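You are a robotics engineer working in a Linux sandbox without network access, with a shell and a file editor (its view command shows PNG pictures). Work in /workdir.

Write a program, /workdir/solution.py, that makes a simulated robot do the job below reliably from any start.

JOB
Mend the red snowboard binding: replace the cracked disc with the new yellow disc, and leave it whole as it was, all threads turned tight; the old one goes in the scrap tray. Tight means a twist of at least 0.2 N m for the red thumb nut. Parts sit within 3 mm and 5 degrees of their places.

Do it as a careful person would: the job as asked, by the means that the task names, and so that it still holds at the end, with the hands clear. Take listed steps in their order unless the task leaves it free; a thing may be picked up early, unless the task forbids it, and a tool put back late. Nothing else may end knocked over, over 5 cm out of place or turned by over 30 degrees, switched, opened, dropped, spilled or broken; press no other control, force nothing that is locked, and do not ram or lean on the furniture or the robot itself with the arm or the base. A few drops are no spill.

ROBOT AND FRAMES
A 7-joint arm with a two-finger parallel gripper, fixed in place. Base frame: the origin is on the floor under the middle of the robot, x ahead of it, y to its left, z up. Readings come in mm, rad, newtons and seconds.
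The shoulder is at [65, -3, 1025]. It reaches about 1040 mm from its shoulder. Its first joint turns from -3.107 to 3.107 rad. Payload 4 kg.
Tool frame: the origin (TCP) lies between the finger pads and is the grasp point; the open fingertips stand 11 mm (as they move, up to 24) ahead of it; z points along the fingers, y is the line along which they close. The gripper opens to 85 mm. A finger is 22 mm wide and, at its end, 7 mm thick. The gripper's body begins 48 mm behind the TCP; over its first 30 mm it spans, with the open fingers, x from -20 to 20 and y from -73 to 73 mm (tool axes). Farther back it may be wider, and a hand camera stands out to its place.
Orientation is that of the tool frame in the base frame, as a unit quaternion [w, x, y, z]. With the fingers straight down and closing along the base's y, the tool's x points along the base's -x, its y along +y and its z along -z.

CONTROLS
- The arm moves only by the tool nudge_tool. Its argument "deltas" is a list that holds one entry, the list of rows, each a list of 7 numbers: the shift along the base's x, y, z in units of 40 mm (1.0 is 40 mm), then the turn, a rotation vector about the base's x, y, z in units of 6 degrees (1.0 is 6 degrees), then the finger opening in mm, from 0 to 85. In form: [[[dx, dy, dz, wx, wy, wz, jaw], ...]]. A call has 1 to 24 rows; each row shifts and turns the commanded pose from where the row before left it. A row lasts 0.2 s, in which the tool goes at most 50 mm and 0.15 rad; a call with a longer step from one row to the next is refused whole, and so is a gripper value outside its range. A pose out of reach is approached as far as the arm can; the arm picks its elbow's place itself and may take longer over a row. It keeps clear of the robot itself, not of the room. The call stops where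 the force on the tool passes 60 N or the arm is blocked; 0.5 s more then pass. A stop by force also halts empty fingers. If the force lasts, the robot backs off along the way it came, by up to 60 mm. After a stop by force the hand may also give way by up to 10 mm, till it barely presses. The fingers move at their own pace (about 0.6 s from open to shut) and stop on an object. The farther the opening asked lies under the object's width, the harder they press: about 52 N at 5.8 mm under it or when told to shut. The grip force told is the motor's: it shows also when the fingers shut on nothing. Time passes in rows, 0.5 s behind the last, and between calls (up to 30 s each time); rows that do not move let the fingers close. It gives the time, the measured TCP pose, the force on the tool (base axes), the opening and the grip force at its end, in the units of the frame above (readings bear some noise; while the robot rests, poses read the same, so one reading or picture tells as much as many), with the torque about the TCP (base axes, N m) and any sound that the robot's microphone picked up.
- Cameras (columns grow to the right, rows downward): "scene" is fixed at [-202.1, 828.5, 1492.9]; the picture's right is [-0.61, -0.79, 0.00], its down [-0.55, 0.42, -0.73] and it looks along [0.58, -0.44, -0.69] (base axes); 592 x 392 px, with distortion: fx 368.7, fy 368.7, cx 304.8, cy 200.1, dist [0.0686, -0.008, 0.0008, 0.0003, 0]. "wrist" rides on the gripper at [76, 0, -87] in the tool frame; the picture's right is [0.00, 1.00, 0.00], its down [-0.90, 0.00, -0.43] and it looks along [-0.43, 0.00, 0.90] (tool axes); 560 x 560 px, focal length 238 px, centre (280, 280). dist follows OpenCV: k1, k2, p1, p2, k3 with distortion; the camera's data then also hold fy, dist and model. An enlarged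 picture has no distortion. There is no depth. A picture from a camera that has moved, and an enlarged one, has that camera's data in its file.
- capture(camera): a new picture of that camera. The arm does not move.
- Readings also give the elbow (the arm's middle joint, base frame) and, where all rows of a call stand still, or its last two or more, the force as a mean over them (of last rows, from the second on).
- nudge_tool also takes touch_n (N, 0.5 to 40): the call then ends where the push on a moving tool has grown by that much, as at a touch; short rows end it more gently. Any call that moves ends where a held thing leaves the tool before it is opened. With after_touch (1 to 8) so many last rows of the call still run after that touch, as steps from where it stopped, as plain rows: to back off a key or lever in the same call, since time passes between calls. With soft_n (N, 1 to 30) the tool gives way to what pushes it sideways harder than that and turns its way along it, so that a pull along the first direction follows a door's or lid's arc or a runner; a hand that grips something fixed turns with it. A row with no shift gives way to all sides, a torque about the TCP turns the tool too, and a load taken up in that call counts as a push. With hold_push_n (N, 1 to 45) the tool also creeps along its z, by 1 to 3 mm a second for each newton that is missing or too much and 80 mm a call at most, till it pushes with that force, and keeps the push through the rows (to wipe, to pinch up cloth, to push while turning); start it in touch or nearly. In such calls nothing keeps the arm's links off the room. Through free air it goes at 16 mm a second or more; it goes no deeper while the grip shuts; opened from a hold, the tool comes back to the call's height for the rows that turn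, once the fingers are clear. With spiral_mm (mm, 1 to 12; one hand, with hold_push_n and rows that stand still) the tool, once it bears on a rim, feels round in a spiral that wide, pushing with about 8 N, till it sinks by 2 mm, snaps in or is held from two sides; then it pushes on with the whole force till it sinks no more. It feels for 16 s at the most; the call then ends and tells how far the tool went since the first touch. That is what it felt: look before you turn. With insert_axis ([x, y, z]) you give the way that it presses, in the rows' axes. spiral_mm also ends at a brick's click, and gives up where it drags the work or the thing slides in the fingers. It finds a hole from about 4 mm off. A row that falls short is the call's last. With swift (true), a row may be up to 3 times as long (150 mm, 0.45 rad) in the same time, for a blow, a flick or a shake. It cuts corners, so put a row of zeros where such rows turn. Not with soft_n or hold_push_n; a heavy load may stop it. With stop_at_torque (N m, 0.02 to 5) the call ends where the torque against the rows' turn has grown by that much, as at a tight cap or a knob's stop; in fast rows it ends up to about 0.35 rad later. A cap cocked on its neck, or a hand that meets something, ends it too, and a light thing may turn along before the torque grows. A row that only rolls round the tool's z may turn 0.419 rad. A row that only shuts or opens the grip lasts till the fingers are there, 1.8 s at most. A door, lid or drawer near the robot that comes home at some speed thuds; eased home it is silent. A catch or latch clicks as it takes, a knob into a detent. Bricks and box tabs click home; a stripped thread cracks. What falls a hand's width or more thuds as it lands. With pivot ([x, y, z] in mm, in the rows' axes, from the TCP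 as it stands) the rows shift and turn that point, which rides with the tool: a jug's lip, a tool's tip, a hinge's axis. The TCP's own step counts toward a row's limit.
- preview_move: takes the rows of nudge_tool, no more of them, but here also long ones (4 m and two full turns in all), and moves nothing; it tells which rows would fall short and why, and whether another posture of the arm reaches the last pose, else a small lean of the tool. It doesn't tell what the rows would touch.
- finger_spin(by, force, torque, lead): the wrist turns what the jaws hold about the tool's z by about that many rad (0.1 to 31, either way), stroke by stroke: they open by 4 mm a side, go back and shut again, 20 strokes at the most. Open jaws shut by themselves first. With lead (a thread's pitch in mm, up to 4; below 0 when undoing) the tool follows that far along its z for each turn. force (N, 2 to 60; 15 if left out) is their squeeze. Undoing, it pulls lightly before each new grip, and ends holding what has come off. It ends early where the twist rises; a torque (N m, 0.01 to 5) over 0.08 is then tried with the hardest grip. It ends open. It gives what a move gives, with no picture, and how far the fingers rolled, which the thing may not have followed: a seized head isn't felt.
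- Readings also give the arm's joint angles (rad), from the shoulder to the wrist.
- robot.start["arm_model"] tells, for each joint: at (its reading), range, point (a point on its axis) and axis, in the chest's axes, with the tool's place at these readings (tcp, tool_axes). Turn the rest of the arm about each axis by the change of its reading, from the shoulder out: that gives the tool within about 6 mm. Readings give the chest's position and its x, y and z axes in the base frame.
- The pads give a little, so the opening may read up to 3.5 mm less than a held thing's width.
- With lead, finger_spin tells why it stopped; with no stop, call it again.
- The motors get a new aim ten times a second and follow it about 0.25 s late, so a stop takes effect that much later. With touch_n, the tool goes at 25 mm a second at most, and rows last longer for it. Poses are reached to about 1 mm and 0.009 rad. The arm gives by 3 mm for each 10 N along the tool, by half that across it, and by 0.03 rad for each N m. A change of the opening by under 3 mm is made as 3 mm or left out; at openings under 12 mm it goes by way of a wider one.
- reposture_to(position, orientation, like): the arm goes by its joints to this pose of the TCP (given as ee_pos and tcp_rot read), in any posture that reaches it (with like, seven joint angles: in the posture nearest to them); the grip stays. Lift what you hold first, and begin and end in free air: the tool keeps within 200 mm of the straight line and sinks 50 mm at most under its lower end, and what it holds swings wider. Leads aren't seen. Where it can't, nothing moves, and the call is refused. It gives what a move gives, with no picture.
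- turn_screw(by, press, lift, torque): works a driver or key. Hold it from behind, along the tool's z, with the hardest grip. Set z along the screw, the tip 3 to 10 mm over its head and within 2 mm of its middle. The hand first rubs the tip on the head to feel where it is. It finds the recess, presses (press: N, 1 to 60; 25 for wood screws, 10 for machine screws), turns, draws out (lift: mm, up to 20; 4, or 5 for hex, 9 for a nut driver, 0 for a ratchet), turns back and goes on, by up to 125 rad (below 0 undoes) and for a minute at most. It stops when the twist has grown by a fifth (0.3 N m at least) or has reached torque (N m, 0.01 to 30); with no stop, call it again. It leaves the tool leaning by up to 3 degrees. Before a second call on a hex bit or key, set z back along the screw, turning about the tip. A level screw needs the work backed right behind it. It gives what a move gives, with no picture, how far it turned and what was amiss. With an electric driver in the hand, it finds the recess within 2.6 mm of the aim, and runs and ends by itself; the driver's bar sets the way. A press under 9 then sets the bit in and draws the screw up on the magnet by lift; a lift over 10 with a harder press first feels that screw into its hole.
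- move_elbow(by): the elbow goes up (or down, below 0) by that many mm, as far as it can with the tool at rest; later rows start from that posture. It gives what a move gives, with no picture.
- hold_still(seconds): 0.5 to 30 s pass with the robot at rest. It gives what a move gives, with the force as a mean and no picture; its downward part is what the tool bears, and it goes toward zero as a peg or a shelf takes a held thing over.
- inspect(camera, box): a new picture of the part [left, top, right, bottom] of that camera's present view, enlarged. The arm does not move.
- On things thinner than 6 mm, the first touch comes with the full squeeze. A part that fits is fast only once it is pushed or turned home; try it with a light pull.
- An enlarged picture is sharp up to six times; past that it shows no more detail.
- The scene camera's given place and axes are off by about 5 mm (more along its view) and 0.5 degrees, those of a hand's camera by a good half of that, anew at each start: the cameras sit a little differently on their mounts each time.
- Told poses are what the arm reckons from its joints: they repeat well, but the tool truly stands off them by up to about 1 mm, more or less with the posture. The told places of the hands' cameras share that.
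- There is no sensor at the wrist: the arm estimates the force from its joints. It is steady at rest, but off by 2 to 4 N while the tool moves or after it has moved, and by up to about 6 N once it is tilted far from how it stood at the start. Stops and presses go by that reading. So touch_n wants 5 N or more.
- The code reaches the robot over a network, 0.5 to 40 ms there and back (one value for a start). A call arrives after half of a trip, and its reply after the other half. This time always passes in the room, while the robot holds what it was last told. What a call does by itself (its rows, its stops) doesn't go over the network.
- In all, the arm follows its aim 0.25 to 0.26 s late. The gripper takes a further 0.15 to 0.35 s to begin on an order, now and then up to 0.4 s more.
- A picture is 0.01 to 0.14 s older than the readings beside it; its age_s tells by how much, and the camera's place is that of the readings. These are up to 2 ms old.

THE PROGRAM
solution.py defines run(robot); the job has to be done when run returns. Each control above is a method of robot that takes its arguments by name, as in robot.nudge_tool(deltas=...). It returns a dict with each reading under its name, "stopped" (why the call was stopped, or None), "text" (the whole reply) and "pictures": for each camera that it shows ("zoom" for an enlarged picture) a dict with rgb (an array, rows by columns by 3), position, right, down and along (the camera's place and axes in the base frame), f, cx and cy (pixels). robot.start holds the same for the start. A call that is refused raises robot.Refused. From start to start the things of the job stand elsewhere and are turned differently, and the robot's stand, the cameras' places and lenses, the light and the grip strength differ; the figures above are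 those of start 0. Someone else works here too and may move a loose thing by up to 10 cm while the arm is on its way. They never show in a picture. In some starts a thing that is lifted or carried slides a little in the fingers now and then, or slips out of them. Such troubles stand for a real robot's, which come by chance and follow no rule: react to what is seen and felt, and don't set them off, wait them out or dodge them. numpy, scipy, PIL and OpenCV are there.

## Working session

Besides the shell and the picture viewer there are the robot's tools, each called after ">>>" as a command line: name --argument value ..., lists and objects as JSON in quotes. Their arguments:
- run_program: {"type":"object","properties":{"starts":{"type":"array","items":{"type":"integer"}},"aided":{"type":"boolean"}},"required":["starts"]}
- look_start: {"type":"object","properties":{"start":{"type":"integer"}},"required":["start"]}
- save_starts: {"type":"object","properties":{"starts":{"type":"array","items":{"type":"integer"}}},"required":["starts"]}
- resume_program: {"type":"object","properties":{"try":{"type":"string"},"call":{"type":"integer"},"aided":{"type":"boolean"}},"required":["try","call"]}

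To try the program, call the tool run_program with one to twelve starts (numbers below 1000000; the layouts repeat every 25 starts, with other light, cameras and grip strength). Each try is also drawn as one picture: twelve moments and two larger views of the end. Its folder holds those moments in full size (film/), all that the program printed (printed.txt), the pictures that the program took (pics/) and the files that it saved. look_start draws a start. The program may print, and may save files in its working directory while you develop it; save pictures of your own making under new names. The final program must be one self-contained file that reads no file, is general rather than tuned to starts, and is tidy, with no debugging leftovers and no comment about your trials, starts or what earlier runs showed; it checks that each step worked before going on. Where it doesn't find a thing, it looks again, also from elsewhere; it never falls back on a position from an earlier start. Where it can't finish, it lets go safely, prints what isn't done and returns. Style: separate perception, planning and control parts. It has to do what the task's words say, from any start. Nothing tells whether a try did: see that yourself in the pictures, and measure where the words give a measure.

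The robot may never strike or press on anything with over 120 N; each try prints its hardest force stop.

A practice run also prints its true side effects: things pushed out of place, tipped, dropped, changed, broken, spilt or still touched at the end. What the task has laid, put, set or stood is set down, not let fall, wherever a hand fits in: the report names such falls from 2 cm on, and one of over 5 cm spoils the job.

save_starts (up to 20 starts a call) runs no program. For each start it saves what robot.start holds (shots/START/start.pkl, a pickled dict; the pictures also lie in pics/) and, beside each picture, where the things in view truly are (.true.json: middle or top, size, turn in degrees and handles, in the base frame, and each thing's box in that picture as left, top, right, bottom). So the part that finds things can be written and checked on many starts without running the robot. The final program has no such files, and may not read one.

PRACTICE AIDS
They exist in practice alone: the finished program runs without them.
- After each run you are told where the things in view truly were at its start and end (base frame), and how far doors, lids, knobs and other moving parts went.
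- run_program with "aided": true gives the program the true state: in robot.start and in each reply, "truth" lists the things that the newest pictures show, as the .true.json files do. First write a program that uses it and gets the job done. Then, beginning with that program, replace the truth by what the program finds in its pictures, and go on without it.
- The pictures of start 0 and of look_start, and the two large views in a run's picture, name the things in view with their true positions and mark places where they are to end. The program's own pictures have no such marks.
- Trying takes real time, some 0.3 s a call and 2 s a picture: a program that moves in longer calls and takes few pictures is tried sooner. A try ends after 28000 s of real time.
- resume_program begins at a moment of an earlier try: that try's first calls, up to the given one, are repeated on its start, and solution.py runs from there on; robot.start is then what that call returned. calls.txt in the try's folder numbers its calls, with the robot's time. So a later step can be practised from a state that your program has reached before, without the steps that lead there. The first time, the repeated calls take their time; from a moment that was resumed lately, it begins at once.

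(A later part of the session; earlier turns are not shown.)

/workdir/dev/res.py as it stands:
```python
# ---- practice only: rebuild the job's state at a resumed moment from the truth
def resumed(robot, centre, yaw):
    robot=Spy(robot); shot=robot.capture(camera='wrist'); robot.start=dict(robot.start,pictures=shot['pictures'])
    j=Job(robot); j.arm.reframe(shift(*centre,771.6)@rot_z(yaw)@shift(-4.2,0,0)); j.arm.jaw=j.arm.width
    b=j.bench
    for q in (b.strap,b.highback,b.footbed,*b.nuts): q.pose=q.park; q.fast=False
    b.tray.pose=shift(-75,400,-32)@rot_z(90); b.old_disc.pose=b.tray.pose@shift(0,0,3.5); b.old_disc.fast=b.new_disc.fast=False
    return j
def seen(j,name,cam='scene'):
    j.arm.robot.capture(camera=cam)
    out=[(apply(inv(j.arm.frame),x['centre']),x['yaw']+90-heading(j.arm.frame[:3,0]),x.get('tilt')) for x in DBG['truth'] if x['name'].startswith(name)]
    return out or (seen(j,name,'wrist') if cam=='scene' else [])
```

View /tmp/discs.png

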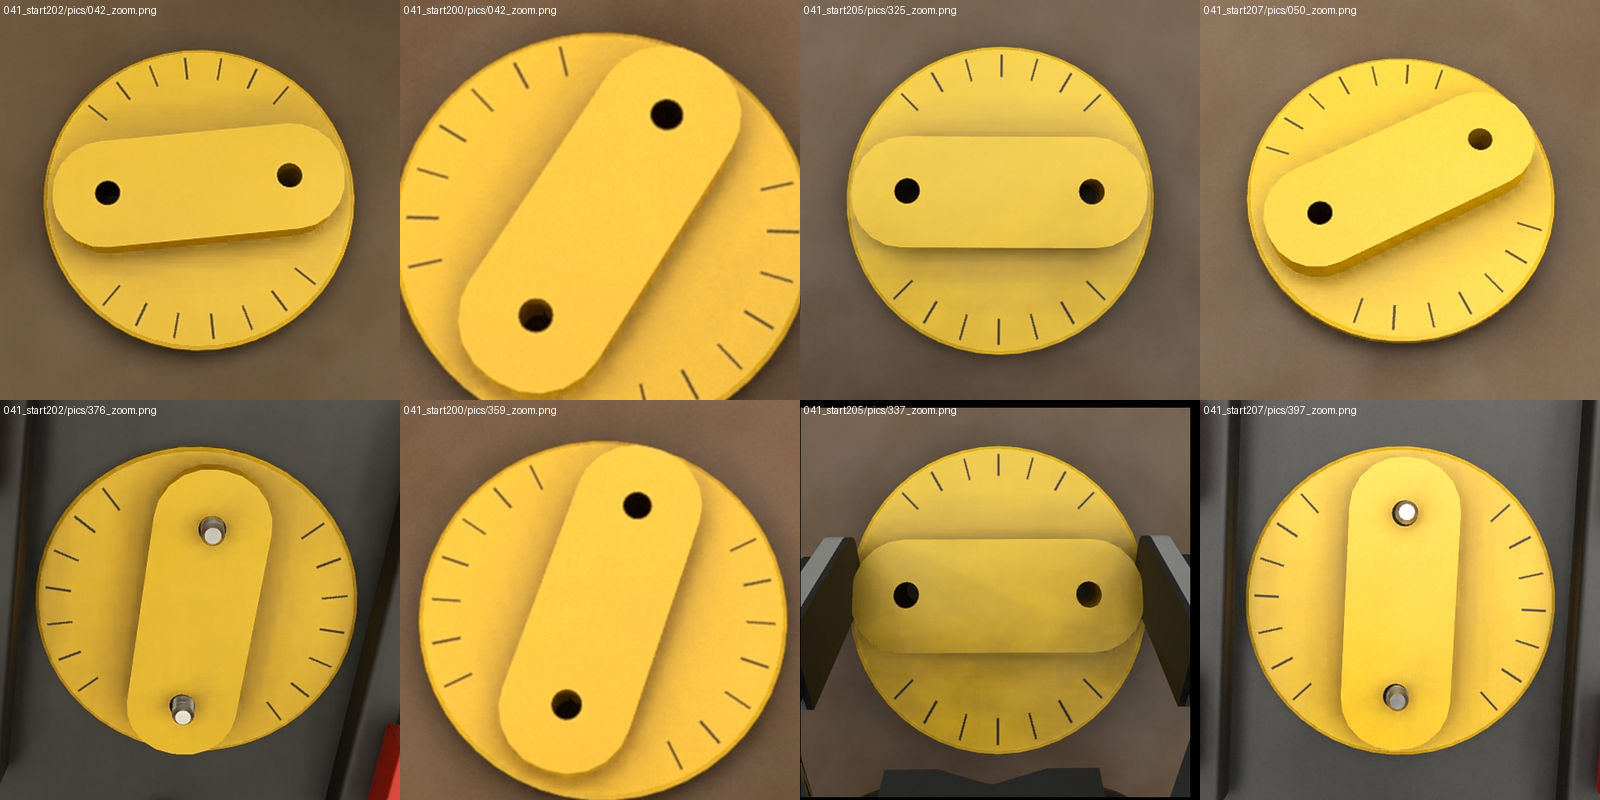

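>>> run_program --starts '[238,239,240,241,242,243,244,245,246,247,248,249]'

```text
start 238: the program ran to its end; ended at 994 s after 720 calls; force stops 0; side effects: none; picture: runs/042_start238/film.png
truly, at the start (base frame, mm): red baseplate middle [381.0, 424.0, 788.0], turned -45.0 degrees; yellow disc middle [197.0, 830.0, 748.0], turned 25.0 degrees; red-striped footbed middle [381.0, 424.0, 792.0], turned -45.0 degrees; red highback middle [426.0, 469.0, 849.0], turned -45.0 degrees; red strap middle [353.0, 396.0, 829.0], turned -45.0 degrees; cracked disc middle [378.0, 421.0, 781.0], turned -45.0 degrees; bind scrap top [42.0, 651.0, 744.0], turned -45.0 degrees; blue strap middle [580.0, 170.0, 829.0], turned -45.0 degrees; blue-striped footbed middle [608.0, 198.0, 792.0], turned -45.0 degrees; blue highback middle [653.0, 243.0, 849.0], turned -45.0 degrees; green disc middle [605.0, 195.0, 781.0], turned -45.0 degrees; blue baseplate middle [607.0, 197.0, 788.0], turned -45.0 degrees
truly, at the end (base frame, mm): red baseplate middle [381.0, 424.0, 788.0], turned -45.0 degrees; yellow disc middle [378.0, 421.0, 781.0], turned 135.0 degrees; red-striped footbed middle [381.0, 424.0, 792.0], turned -45.0 degrees; red highback middle [426.0, 469.0, 849.0], turned -45.0 degrees; red strap middle [353.0, 396.0, 829.0], turned -45.0 degrees; cracked disc middle [41.0, 650.0, 752.0], turned 15.0 degrees; bind scrap top [42.0, 651.0, 744.0], turned -45.0 degrees; blue strap middle [580.0, 170.0, 829.0], turned -45.0 degrees; blue highback middle [653.0, 243.0, 849.0], turned -45.0 degrees; blue-striped footbed middle [608.0, 198.0, 792.0], turned -45.0 degrees; blue baseplate middle [607.0, 197.0, 788.0], turned -45.0 degrees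; leaflet middle [515.0, 724.0, 873.0], turned -40.0 degrees; green disc middle [605.0, 195.0, 781.0], turned -45.0 degrees
The binding is mended and the cracked disc lies in the scrap tray.

start 239: the program ran to its end; ended at 962 s after 671 calls; force stops 0; side effects: none; picture: runs/042_start239/film.png
truly, at the start (base frame, mm): red baseplate middle [452.0, 424.0, 788.0], turned -45.0 degrees; yellow disc middle [316.0, 808.0, 748.0], turned 97.0 degrees; red-striped footbed middle [452.0, 424.0, 792.0], turned -45.0 degrees; red highback middle [497.0, 469.0, 849.0], turned -45.0 degrees; red strap middle [424.0, 396.0, 829.0], turned -45.0 degrees; cracked disc middle [449.0, 421.0, 781.0], turned -45.0 degrees; bind scrap top [113.0, 651.0, 744.0], turned -45.0 degrees; scrap tray middle [113.0, 651.0, 752.0], turned -45.0 degrees
truly, at the end (base frame, mm): red baseplate middle [452.0, 424.0, 788.0], turned -45.0 degrees; yellow disc middle [449.0, 420.0, 781.0], turned 134.0 degrees; red-striped footbed middle [452.0, 424.0, 792.0], turned -45.0 degrees; red highback middle [497.0, 469.0, 849.0], turned -45.0 degrees; red strap middle [424.0, 396.0, 829.0], turned -45.0 degrees; cracked disc middle [114.0, 651.0, 752.0], turned -15.0 degrees; bind scrap top [113.0, 651.0, 744.0], turned -45.0 degrees; blue strap middle [651.0, 170.0, 829.0], turned -45.0 degrees; blue highback middle [723.0, 243.0, 849.0], turned -45.0 degrees; blue-striped footbed middle [678.0, 198.0, 792.0], turned -45.0 degrees; blue baseplate middle [678.0, 197.0, 788.0], turned -45.0 degrees; green disc middle [675.0, 195.0, 781.0], turned -45.0 degrees; leaflet middle [642.0, 783.0, 873.0], turned -41.0 degrees; scrap tray middle [113.0, 651.0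, 752.0], turned -45.0 degrees
The binding is mended and the cracked disc lies in the scrap tray.

start 240: the program ran to its end; ended at 1080 s after 725 calls; force stops 0; side effects: none; picture: runs/042_start240/film.png
truly, at the start (base frame, mm): red baseplate middle [416.0, 388.0, 788.0], turned -45.0 degrees; yellow disc middle [170.0, 725.0, 748.0], turned 151.0 degrees; red-striped footbed middle [417.0, 389.0, 792.0], turned -45.0 degrees; red highback middle [462.0, 434.0, 849.0], turned -45.0 degrees; red strap middle [389.0, 361.0, 829.0], turned -45.0 degrees; cracked disc middle [414.0, 385.0, 781.0], turned -45.0 degrees; bind scrap top [78.0, 615.0, 744.0], turned -45.0 degrees; scrap tray middle [78.0, 615.0, 752.0], turned -45.0 degrees
truly, at the end (base frame, mm): red baseplate middle [417.0, 388.0, 788.0], turned -45.0 degrees; yellow disc middle [413.0, 385.0, 781.0], turned 135.0 degrees; red-striped footbed middle [417.0, 389.0, 792.0], turned -45.0 degrees; red highback middle [462.0, 434.0, 849.0], turned -45.0 degrees; red strap middle [389.0, 361.0, 829.0], turned -45.0 degrees; cracked disc middle [79.0, 615.0, 752.0], turned -15.0 degrees; bind scrap top [78.0, 615.0, 744.0], turned -45.0 degrees; blue strap middle [615.0, 134.0, 829.0], turned -45.0 degrees; blue highback middle [688.0, 207.0, 849.0], turned -45.0 degrees; blue-striped footbed middle [643.0, 162.0, 792.0], turned -45.0 degrees; leaflet middle [582.0, 666.0, 873.0], turned -41.0 degrees; blue baseplate middle [643.0, 162.0, 788.0], turned -45.0 degrees; green disc middle [640.0, 159.0, 781.0], turned -45.0 degrees
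The binding is mended and the cracked disc lies in the scrap tray.

start 241: the program ran to its end; ended at 951 s after 677 calls; force stops 0; side effects: none; picture: runs/042_start241/film.png
truly, at the start (base frame, mm): red baseplate middle [452.0, 282.0, 788.0], turned -45.0 degrees; yellow disc middle [281.0, 598.0, 748.0], turned 140.0 degrees; red-striped footbed middle [452.0, 283.0, 792.0], turned -45.0 degrees; red highback middle [497.0, 328.0, 849.0], turned -45.0 degrees; red strap middle [424.0, 255.0, 829.0], turned -45.0 degrees; cracked disc middle [449.0, 279.0, 781.0], turned -45.0 degrees; blue strap middle [651.0, 28.0, 829.0], turned -45.0 degrees; blue highback middle [723.0, 101.0, 849.0], turned -45.0 degrees; blue-striped footbed middle [678.0, 56.0, 792.0], turned -45.0 degrees; green disc middle [675.0, 53.0, 781.0], turned -45.0 degrees; blue baseplate middle [678.0, 56.0, 788.0], turned -45.0 degrees
truly, at the end (base frame, mm): red baseplate middle [452.0, 282.0, 788.0], turned -45.0 degrees; yellow disc middle [449.0, 279.0, 781.0], turned 135.0 degrees; red-striped footbed middle [452.0, 283.0, 792.0], turned -45.0 degrees; red highback middle [497.0, 328.0, 849.0], turned -45.0 degrees; red strap middle [424.0, 255.0, 829.0], turned -45.0 degrees; cracked disc middle [113.0, 510.0, 752.0], turned -15.0 degrees; bind scrap top [113.0, 509.0, 744.0], turned -45.0 degrees; blue strap middle [651.0, 28.0, 829.0], turned -45.0 degrees; blue highback middle [723.0, 101.0, 849.0], turned -45.0 degrees; blue-striped footbed middle [678.0, 56.0, 792.0], turned -45.0 degrees; leaflet middle [668.0, 524.0, 873.0], turned -34.0 degrees; blue baseplate middle [678.0, 56.0, 788.0], turned -45.0 degrees; green disc middle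 [675.0, 53.0, 781.0], turned -45.0 degrees; scrap tray middle [113.0, 509.0, 752.0], turned -45.0 degrees
The binding is mended and the cracked disc lies in the scrap tray.

start 242: the program ran to its end; ended at 1003 s after 704 calls; force stops 0; side effects: none; picture: runs/042_start242/film.png
truly, at the start (base frame, mm): red baseplate middle [452.0, 494.0, 788.0], turned -45.0 degrees; yellow disc middle [292.0, 778.0, 748.0], turned -64.0 degrees; red-striped footbed middle [452.0, 495.0, 792.0], turned -45.0 degrees; red highback middle [497.0, 540.0, 849.0], turned -45.0 degrees; red strap middle [424.0, 467.0, 829.0], turned -45.0 degrees; cracked disc middle [449.0, 492.0, 781.0], turned -45.0 degrees; bind scrap top [113.0, 721.0, 744.0], turned -45.0 degrees
truly, at the end (base frame, mm): red baseplate middle [452.0, 494.0, 788.0], turned -45.0 degrees; yellow disc middle [449.0, 491.0, 781.0], turned -45.0 degrees; red-striped footbed middle [452.0, 495.0, 792.0], turned -45.0 degrees; red highback middle [497.0, 540.0, 849.0], turned -45.0 degrees; red strap middle [424.0, 467.0, 829.0], turned -45.0 degrees; cracked disc middle [114.0, 723.0, 752.0], turned -15.0 degrees; bind scrap top [113.0, 721.0, 744.0], turned -45.0 degrees; blue strap middle [650.0, 241.0, 829.0], turned -45.0 degrees; blue highback middle [723.0, 314.0, 849.0], turned -45.0 degrees; blue-striped footbed middle [678.0, 268.0, 792.0], turned -45.0 degrees; blue baseplate middle [678.0, 268.0, 788.0], turned -45.0 degrees; green disc middle [675.0, 265.0, 781.0], turned -45.0 degrees; leaflet middle [570.0, 831.0, 873.0], turned -45.0 degrees
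The binding is mended and the cracked disc lies in the scrap tray.

start 243: the program ran to its end; ended at 1287 s after 826 calls; force stops 0; side effects: none; picture: runs/042_start243/film.png
truly, at the start (base frame, mm): red baseplate middle [452.0, 494.0, 788.0], turned -45.0 degrees; yellow disc middle [264.0, 777.0, 748.0], turned 70.0 degrees; red-striped footbed middle [452.0, 495.0, 792.0], turned -45.0 degrees; red highback middle [497.0, 540.0, 849.0], turned -45.0 degrees; red strap middle [424.0, 467.0, 829.0], turned -45.0 degrees; cracked disc middle [449.0, 491.0, 781.0], turned -45.0 degrees; bind scrap top [113.0, 721.0, 744.0], turned -45.0 degrees
truly, at the end (base frame, mm): red baseplate middle [452.0, 494.0, 788.0], turned -45.0 degrees; yellow disc middle [449.0, 491.0, 781.0], turned 135.0 degrees; red-striped footbed middle [452.0, 495.0, 792.0], turned -45.0 degrees; red highback middle [497.0, 540.0, 849.0], turned -45.0 degrees; red strap middle [424.0, 467.0, 829.0], turned -45.0 degrees; cracked disc middle [111.0, 724.0, 752.0], turned -15.0 degrees; bind scrap top [113.0, 721.0, 744.0], turned -45.0 degrees; leaflet middle [612.0, 724.0, 873.0], turned -51.0 degrees; blue strap middle [651.0, 240.0, 829.0], turned -45.0 degrees; blue highback middle [723.0, 313.0, 849.0], turned -45.0 degrees; blue-striped footbed middle [678.0, 268.0, 792.0], turned -45.0 degrees; blue baseplate middle [678.0, 268.0, 788.0], turned -45.0 degrees; green disc middle [675.0, 265.0, 781.0], turned -45.0 degrees
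The binding is mended and the cracked disc lies in the scrap tray.

start 244: the program ran to its end; ended at 993 s after 699 calls; force stops 0; side effects: none; picture: runs/042_start244/film.png
truly, at the start (base frame, mm): red baseplate middle [487.0, 318.0, 788.0], turned -45.0 degrees; yellow disc middle [357.0, 615.0, 748.0], turned -159.0 degrees; red-striped footbed middle [487.0, 318.0, 792.0], turned -45.0 degrees; red highback middle [532.0, 363.0, 849.0], turned -45.0 degrees; red strap middle [460.0, 290.0, 829.0], turned -45.0 degrees; cracked disc middle [484.0, 315.0, 781.0], turned -45.0 degrees; bind scrap top [215.0, 694.0, 744.0], turned -145.0 degrees
truly, at the end (base frame, mm): red baseplate middle [487.0, 318.0, 788.0], turned -45.0 degrees; yellow disc middle [484.0, 315.0, 781.0], turned 135.0 degrees; red-striped footbed middle [487.0, 318.0, 792.0], turned -45.0 degrees; red highback middle [532.0, 363.0, 849.0], turned -45.0 degrees; red strap middle [459.0, 290.0, 829.0], turned -45.0 degrees; cracked disc middle [214.0, 693.0, 752.0], turned -25.0 degrees; blue strap middle [686.0, 64.0, 829.0], turned -45.0 degrees; blue highback middle [759.0, 137.0, 849.0], turned -45.0 degrees; blue-striped footbed middle [714.0, 92.0, 792.0], turned -45.0 degrees; blue baseplate middle [713.0, 91.0, 788.0], turned -45.0 degrees; green disc middle [711.0, 89.0, 781.0], turned -45.0 degrees; leaflet middle [720.0, 617.0, 873.0], turned -35.0 degrees
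The binding is mended and the cracked disc lies in the scrap tray.

start 245: the program ran to its end; ended at 1082 s after 771 calls; force stops 0; side effects: none; picture: runs/042_start245/film.png
truly, at the start (base frame, mm): red baseplate middle [522.0, 353.0, 788.0], turned -45.0 degrees; yellow disc middle [297.0, 764.0, 748.0], turned -9.0 degrees; red-striped footbed middle [523.0, 353.0, 792.0], turned -45.0 degrees; red highback middle [568.0, 398.0, 849.0], turned -45.0 degrees; red strap middle [495.0, 325.0, 829.0], turned -45.0 degrees; cracked disc middle [520.0, 350.0, 781.0], turned -45.0 degrees; bind scrap top [184.0, 580.0, 744.0], turned -45.0 degrees; blue strap middle [721.0, 99.0, 829.0], turned -45.0 degrees; blue-striped footbed middle [749.0, 127.0, 792.0], turned -45.0 degrees; green disc middle [746.0, 124.0, 781.0], turned -45.0 degrees; blue baseplate middle [749.0, 127.0, 788.0], turned -45.0 degrees; blue highback middle [794.0, 172.0, 849.0], turned -45.0 degrees
truly, at the end (base frame, mm): red baseplate middle [522.0, 353.0, 788.0], turned -45.0 degrees; yellow disc middle [519.0, 350.0, 781.0], turned -45.0 degrees; red-striped footbed middle [523.0, 353.0, 792.0], turned -45.0 degrees; red highback middle [568.0, 398.0, 849.0], turned -45.0 degrees; red strap middle [495.0, 325.0, 829.0], turned -45.0 degrees; cracked disc middle [183.0, 579.0, 752.0], turned -14.0 degrees; bind scrap top [184.0, 580.0, 744.0], turned -45.0 degrees; blue strap middle [721.0, 99.0, 829.0], turned -45.0 degrees; blue highback middle [794.0, 172.0, 849.0], turned -45.0 degrees; blue-striped footbed middle [749.0, 127.0, 792.0], turned -45.0 degrees; blue baseplate middle [749.0, 127.0, 788.0], turned -45.0 degrees; green disc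 middle [746.0, 124.0, 781.0], turned -45.0 degrees; leaflet middle [648.0, 679.0, 873.0], turned -61.0 degrees; scrap tray middle [184.0, 580.0, 752.0], turned -45.0 degrees
The binding is mended and the cracked disc lies in the scrap tray.

start 246: the program ran to its end; ended at 516 s after 320 calls; force stops 0; side effects: none; picture: runs/042_start246/film.png
truly, at the start (base frame, mm): red baseplate middle [519.0, 80.0, 788.0], turned -90.0 degrees; yellow disc middle [596.0, 450.0, 748.0], turned -34.0 degrees; red-striped footbed middle [520.0, 80.0, 792.0], turned -90.0 degrees; red highback middle [583.0, 80.0, 849.0], turned -90.0 degrees; red strap middle [480.0, 80.0, 829.0], turned -90.0 degrees; cracked disc middle [515.0, 80.0, 781.0], turned -90.0 degrees; bind scrap top [440.0, 480.0, 744.0], turned -90.0 degrees
truly, at the end (base frame, mm): red baseplate middle [519.0, 80.0, 788.0], turned -90.0 degrees; yellow disc middle [598.0, 353.0, 748.0], turned -41.0 degrees; red thumb nut middle [523.0, -108.0, 777.0], turned 2.0 degrees; red thumb nut middle [513.0, -42.0, 777.0], turned 0.0 degrees; red-striped footbed middle [519.0, 214.0, 786.0], turned -90.0 degrees; red highback middle [431.0, -79.0, 815.0], turned -89.0 degrees; red strap middle [585.0, -80.0, 811.0], turned -90.0 degrees; cracked disc middle [441.0, 480.0, 752.0], turned -30.0 degrees; bind scrap top [440.0, 480.0, 744.0], turned -90.0 degrees; scrap tray middle [440.0, 480.0, 752.0], turned -90.0 degrees; leaflet middle [842.0, 124.0, 873.0], turned -70.0 degrees
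Stopped: the yellow disc lies where the hand cannot take it. Not done: fit the yellow disc; keep the baseplate straight; tighten a thumb nut; tighten a thumb nut; see how the baseplate lies; click the footbed home; click the highback home; click the strap home; check the mended binding.

start 247: the program ran to its end; ended at 1057 s after 732 calls; force stops 0; side effects: none; picture: runs/042_start247/film.png
truly, at the start (base frame, mm): red baseplate middle [452.0, 494.0, 788.0], turned -45.0 degrees; yellow disc middle [310.0, 798.0, 748.0], turned 91.0 degrees; red-striped footbed middle [452.0, 495.0, 792.0], turned -45.0 degrees; red highback middle [497.0, 540.0, 849.0], turned -45.0 degrees; red strap middle [424.0, 467.0, 829.0], turned -45.0 degrees; cracked disc middle [449.0, 492.0, 781.0], turned -45.0 degrees; bind scrap top [113.0, 721.0, 744.0], turned -45.0 degrees; blue strap middle [650.0, 241.0, 829.0], turned -45.0 degrees; blue-striped footbed middle [678.0, 268.0, 792.0], turned -45.0 degrees; green disc middle [675.0, 265.0, 781.0], turned -45.0 degrees; blue baseplate middle [678.0, 268.0, 788.0], turned -45.0 degrees; blue highback middle [723.0, 314.0, 849.0], turned -45.0 degrees
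truly, at the end (base frame, mm): red baseplate middle [452.0, 494.0, 788.0], turned -45.0 degrees; yellow disc middle [449.0, 491.0, 781.0], turned 134.0 degrees; red-striped footbed middle [452.0, 495.0, 792.0], turned -45.0 degrees; red highback middle [497.0, 540.0, 849.0], turned -45.0 degrees; red strap middle [424.0, 467.0, 829.0], turned -45.0 degrees; cracked disc middle [114.0, 722.0, 752.0], turned -15.0 degrees; bind scrap top [113.0, 721.0, 744.0], turned -45.0 degrees; blue strap middle [650.0, 241.0, 829.0], turned -45.0 degrees; blue highback middle [723.0, 314.0, 849.0], turned -45.0 degrees; blue-striped footbed middle [678.0, 268.0, 792.0], turned -45.0 degrees; blue baseplate middle [678.0, 268.0, 788.0], turned -45.0 degrees; green disc middle [675.0, 265.0, 781.0], turned -45.0 degrees; leaflet middle [598.0, 886.0, 873.0], turned -51.0 degrees
The binding is mended and the cracked disc lies in the scrap tray.

start 248: the program ran to its end; ended at 1138 s after 744 calls; force stops 0; side effects: none; picture: runs/042_start248/film.png
truly, at the start (base frame, mm): red baseplate middle [346.0, 388.0, 788.0], turned -45.0 degrees; yellow disc middle [165.0, 695.0, 748.0], turned -133.0 degrees; red-striped footbed middle [346.0, 389.0, 792.0], turned -45.0 degrees; red highback middle [391.0, 434.0, 849.0], turned -45.0 degrees; red strap middle [318.0, 361.0, 829.0], turned -45.0 degrees; cracked disc middle [343.0, 385.0, 781.0], turned -45.0 degrees; bind scrap top [7.0, 615.0, 744.0], turned -45.0 degrees; blue strap middle [544.0, 134.0, 829.0], turned -45.0 degrees
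truly, at the end (base frame, mm): red baseplate middle [346.0, 388.0, 788.0], turned -45.0 degrees; yellow disc middle [343.0, 385.0, 781.0], turned 135.0 degrees; red-striped footbed middle [346.0, 389.0, 792.0], turned -45.0 degrees; red highback middle [391.0, 434.0, 849.0], turned -45.0 degrees; red strap middle [318.0, 361.0, 829.0], turned -45.0 degrees; cracked disc middle [7.0, 615.0, 752.0], turned 16.0 degrees; bind scrap top [7.0, 615.0, 744.0], turned -45.0 degrees; blue strap middle [544.0, 134.0, 829.0], turned -45.0 degrees; blue highback middle [617.0, 207.0, 849.0], turned -45.0 degrees; blue-striped footbed middle [572.0, 162.0, 792.0], turned -45.0 degrees; blue baseplate middle [572.0, 162.0, 788.0], turned -45.0 degrees; green disc middle [569.0, 159.0, 781.0], turned -45.0 degrees; leaflet middle [446.0, 777.0, 873.0], turned -53.0 degrees
The binding is mended and the cracked disc lies in the scrap tray.

start 249: the program ran to its end; ended at 1119 s after 686 calls; force stops 0; side effects: bind red back on the floor; picture: runs/042_start249/film.png
truly, at the start (base frame, mm): red baseplate middle [487.0, 388.0, 788.0], turned -45.0 degrees; yellow disc middle [352.0, 792.0, 748.0], turned -45.0 degrees; red-striped footbed middle [487.0, 389.0, 792.0], turned -45.0 degrees; red highback middle [532.0, 434.0, 849.0], turned -45.0 degrees; red strap middle [460.0, 361.0, 829.0], turned -45.0 degrees; cracked disc middle [484.0, 385.0, 781.0], turned -45.0 degrees; bind scrap top [218.0, 652.0, 744.0], turned 126.0 degrees
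truly, at the end (base frame, mm): red baseplate middle [487.0, 388.0, 788.0], turned -45.0 degrees; yellow disc middle [484.0, 385.0, 781.0], turned -45.0 degrees; red thumb nut middle [609.0, 243.0, 777.0], turned 50.0 degrees; red thumb nut middle [568.0, 301.0, 777.0], turned 34.0 degrees; red-striped footbed middle [392.0, 484.0, 786.0], turned -45.0 degrees; red strap middle [321.0, 699.0, 756.0], turned -56.0 degrees; cracked disc middle [219.0, 651.0, 752.0], turned -24.0 degrees; bind scrap top [218.0, 652.0, 744.0], turned 126.0 degrees; scrap tray middle [218.0, 652.0, 752.0], turned 126.0 degrees
Stopped: the strap could not be brought to its place. Not done: tighten a thumb nut; tighten a thumb nut; see how the baseplate lies; click the footbed home; click the highback home; click the strap home; check the mended binding.
```

```bash
cd /workdir && ls runs/042_start246/pics/*.png | wc -l; ls runs/042_start246/pics/*.png | tail -22 | xargs -n1 basename | tr '\n' ' '; echo; tail -60 runs/042_start246/calls.txt | awk '{printf "%s:%s:%s ", $1,$2,$4}'; echo; cat dev/mont.py; cat dev/mkr.py; cat dev/mk.sh
```

```text
51
218_zoom.png 222_zoom.png 227_zoom.png 276_zoom.png 281_zoom.png 286_zoom.png 290_zoom.png 295_zoom.png 299_zoom.png 314_zoom.png 317_zoom.png 321_zoom.png 326_zoom.png 330_zoom.png 335_zoom.png 337_zoom.png 341_zoom.png 345_zoom.png 349_wrist.png 353_zoom.png 357_zoom.png 362_zoom.png 
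261:422.7:nudge_tool 262:423.4:nudge_tool 263:424.1:nudge_tool 264:424.8:nudge_tool 265:425.6:nudge_tool 266:426.3:nudge_tool 267:427.0:nudge_tool 268:427.7:nudge_tool 269:430.0:nudge_tool 270:431.3:nudge_tool 271:432.2:nudge_tool 272:432.9:nudge_tool 273:432.9:inspect 274:435.9:nudge_tool 275:436.6:nudge_tool 276:436.6:inspect 277:437.2:preview_move 278:442.4:nudge_tool 279:443.1:nudge_tool 280:443.1:inspect 281:443.6:preview_move 282:444.9:nudge_tool 283:446.3:move_elbow 284:447.0:nudge_tool 285:447.1:inspect 286:448.2:nudge_tool 287:449.6:nudge_tool 288:450.4:nudge_tool 289:450.4:inspect 290:451.9:nudge_tool 291:453.0:nudge_tool 292:453.7:nudge_tool 293:453.7:inspect 294:454.9:nudge_tool 295:454.9:inspect 296:455.5:preview_move 297:458.7:nudge_tool 298:459.4:nudge_tool 299:459.4:inspect 300:460.1:preview_move 301:463.5:nudge_tool 302:464.2:nudge_tool 303:464.2:inspect 304:464.4:preview_move 305:466.3:nudge_tool 306:467.0:nudge_tool 307:467.0:capture 308:467.9:preview_move 309:470.6:nudge_tool 310:471.3:nudge_tool 311:471.3:inspect 312:471.4:preview_move 313:475.1:nudge_tool 314:475.8:nudge_tool 315:475.8:inspect 316:505.8:preview_move 317:508.6:nudge_tool 318:509.3:nudge_tool 319:509.3:inspect 320:516.0:nudge_tool 
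import sys
from PIL import Image
out=sys.argv[1]; cols=int(sys.argv[2]); rot=int(sys.argv[3]); fs=sys.argv[4:]
ims=[Image.open(f).convert('RGB').rotate(rot) for f in fs]
w=max(i.width for i in ims); h=max(i.height for i in ims)
W=Image.new('RGB',(w*cols,h*((len(ims)+cols-1)//cols)))
for k,i in enumerate(ims): W.paste(i,((k%cols)*w,(k//cols)*h))
W.save(out)
# mkr.py dump.pkl "setup code" first-step-prefix [stop-prefix]: resume harness with the calibration and beliefs of a dump
import sys,pickle,os,numpy as np
d=pickle.load(open(sys.argv[1],'rb')); v=d['views'][-1]
L=lambda a:None if a is None else np.array(a).tolist()
D=dict(frame=L(d['frame']),mount=L(np.linalg.inv(v['tool'])@v['pose']),balance=L(v['balance']),poses=[L(p) for n,p in d['parts']])
open('/tmp/res.py','w').write(f'''
D={D!r}
def run(robot):
    robot=Spy(robot); shot=robot.capture(camera='wrist'); robot.start=dict(robot.start,pictures=shot['pictures'])
    j=Job(robot); j.arm.reframe(np.array(D['frame'])); j.arm.jaw=j.arm.width; b=j.bench
    j.eyes.mount=np.array(D['mount']); j.eyes.balance=np.array(D['balance'])
    for p,q in zip(b.parts,D['poses']):
        p.pose=None if q is None else np.array(q); p.fast=q is not None and within(p.pose,p.home,3,200) and p not in (b.new_disc,b.tray)
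    b.baseplate.sighting=(HOME,HOME)
    steps=list(j.steps()); names=[n for n,_ in steps]
    first=[i for i,n in enumerate(names) if n.startswith({sys.argv[3].split("#")[0]!r})][{int((sys.argv[3]+"#0").split("#")[1])}]
    try:
        {sys.argv[2]}
        for n,step in steps[first:]:
            if {(sys.argv[4] if len(sys.argv)>4 else "")!r} and n.startswith({(sys.argv[4] if len(sys.argv)>4 else "")!r}): break
            say('STEP',n); step()
        print('done')
    except Trouble as e: print('trouble',e)
    except Exception: traceback.print_exc()
''')
os.system('/workdir/dev/mk.sh dev/dbg.py /tmp/res.py')
#!/bin/bash
# mk.sh [files] : sources + given dev files -> solution.py
cd /workdir; python3 - "$@" <<'P'
import sys,glob
t='\n\n'.join(open(f).read().strip('\n')+'\n' for f in sorted(glob.glob('src/*.py'))+sys.argv[1:])
open('solution.py','w').write(t); compile(t,'solution.py','exec')
P
```

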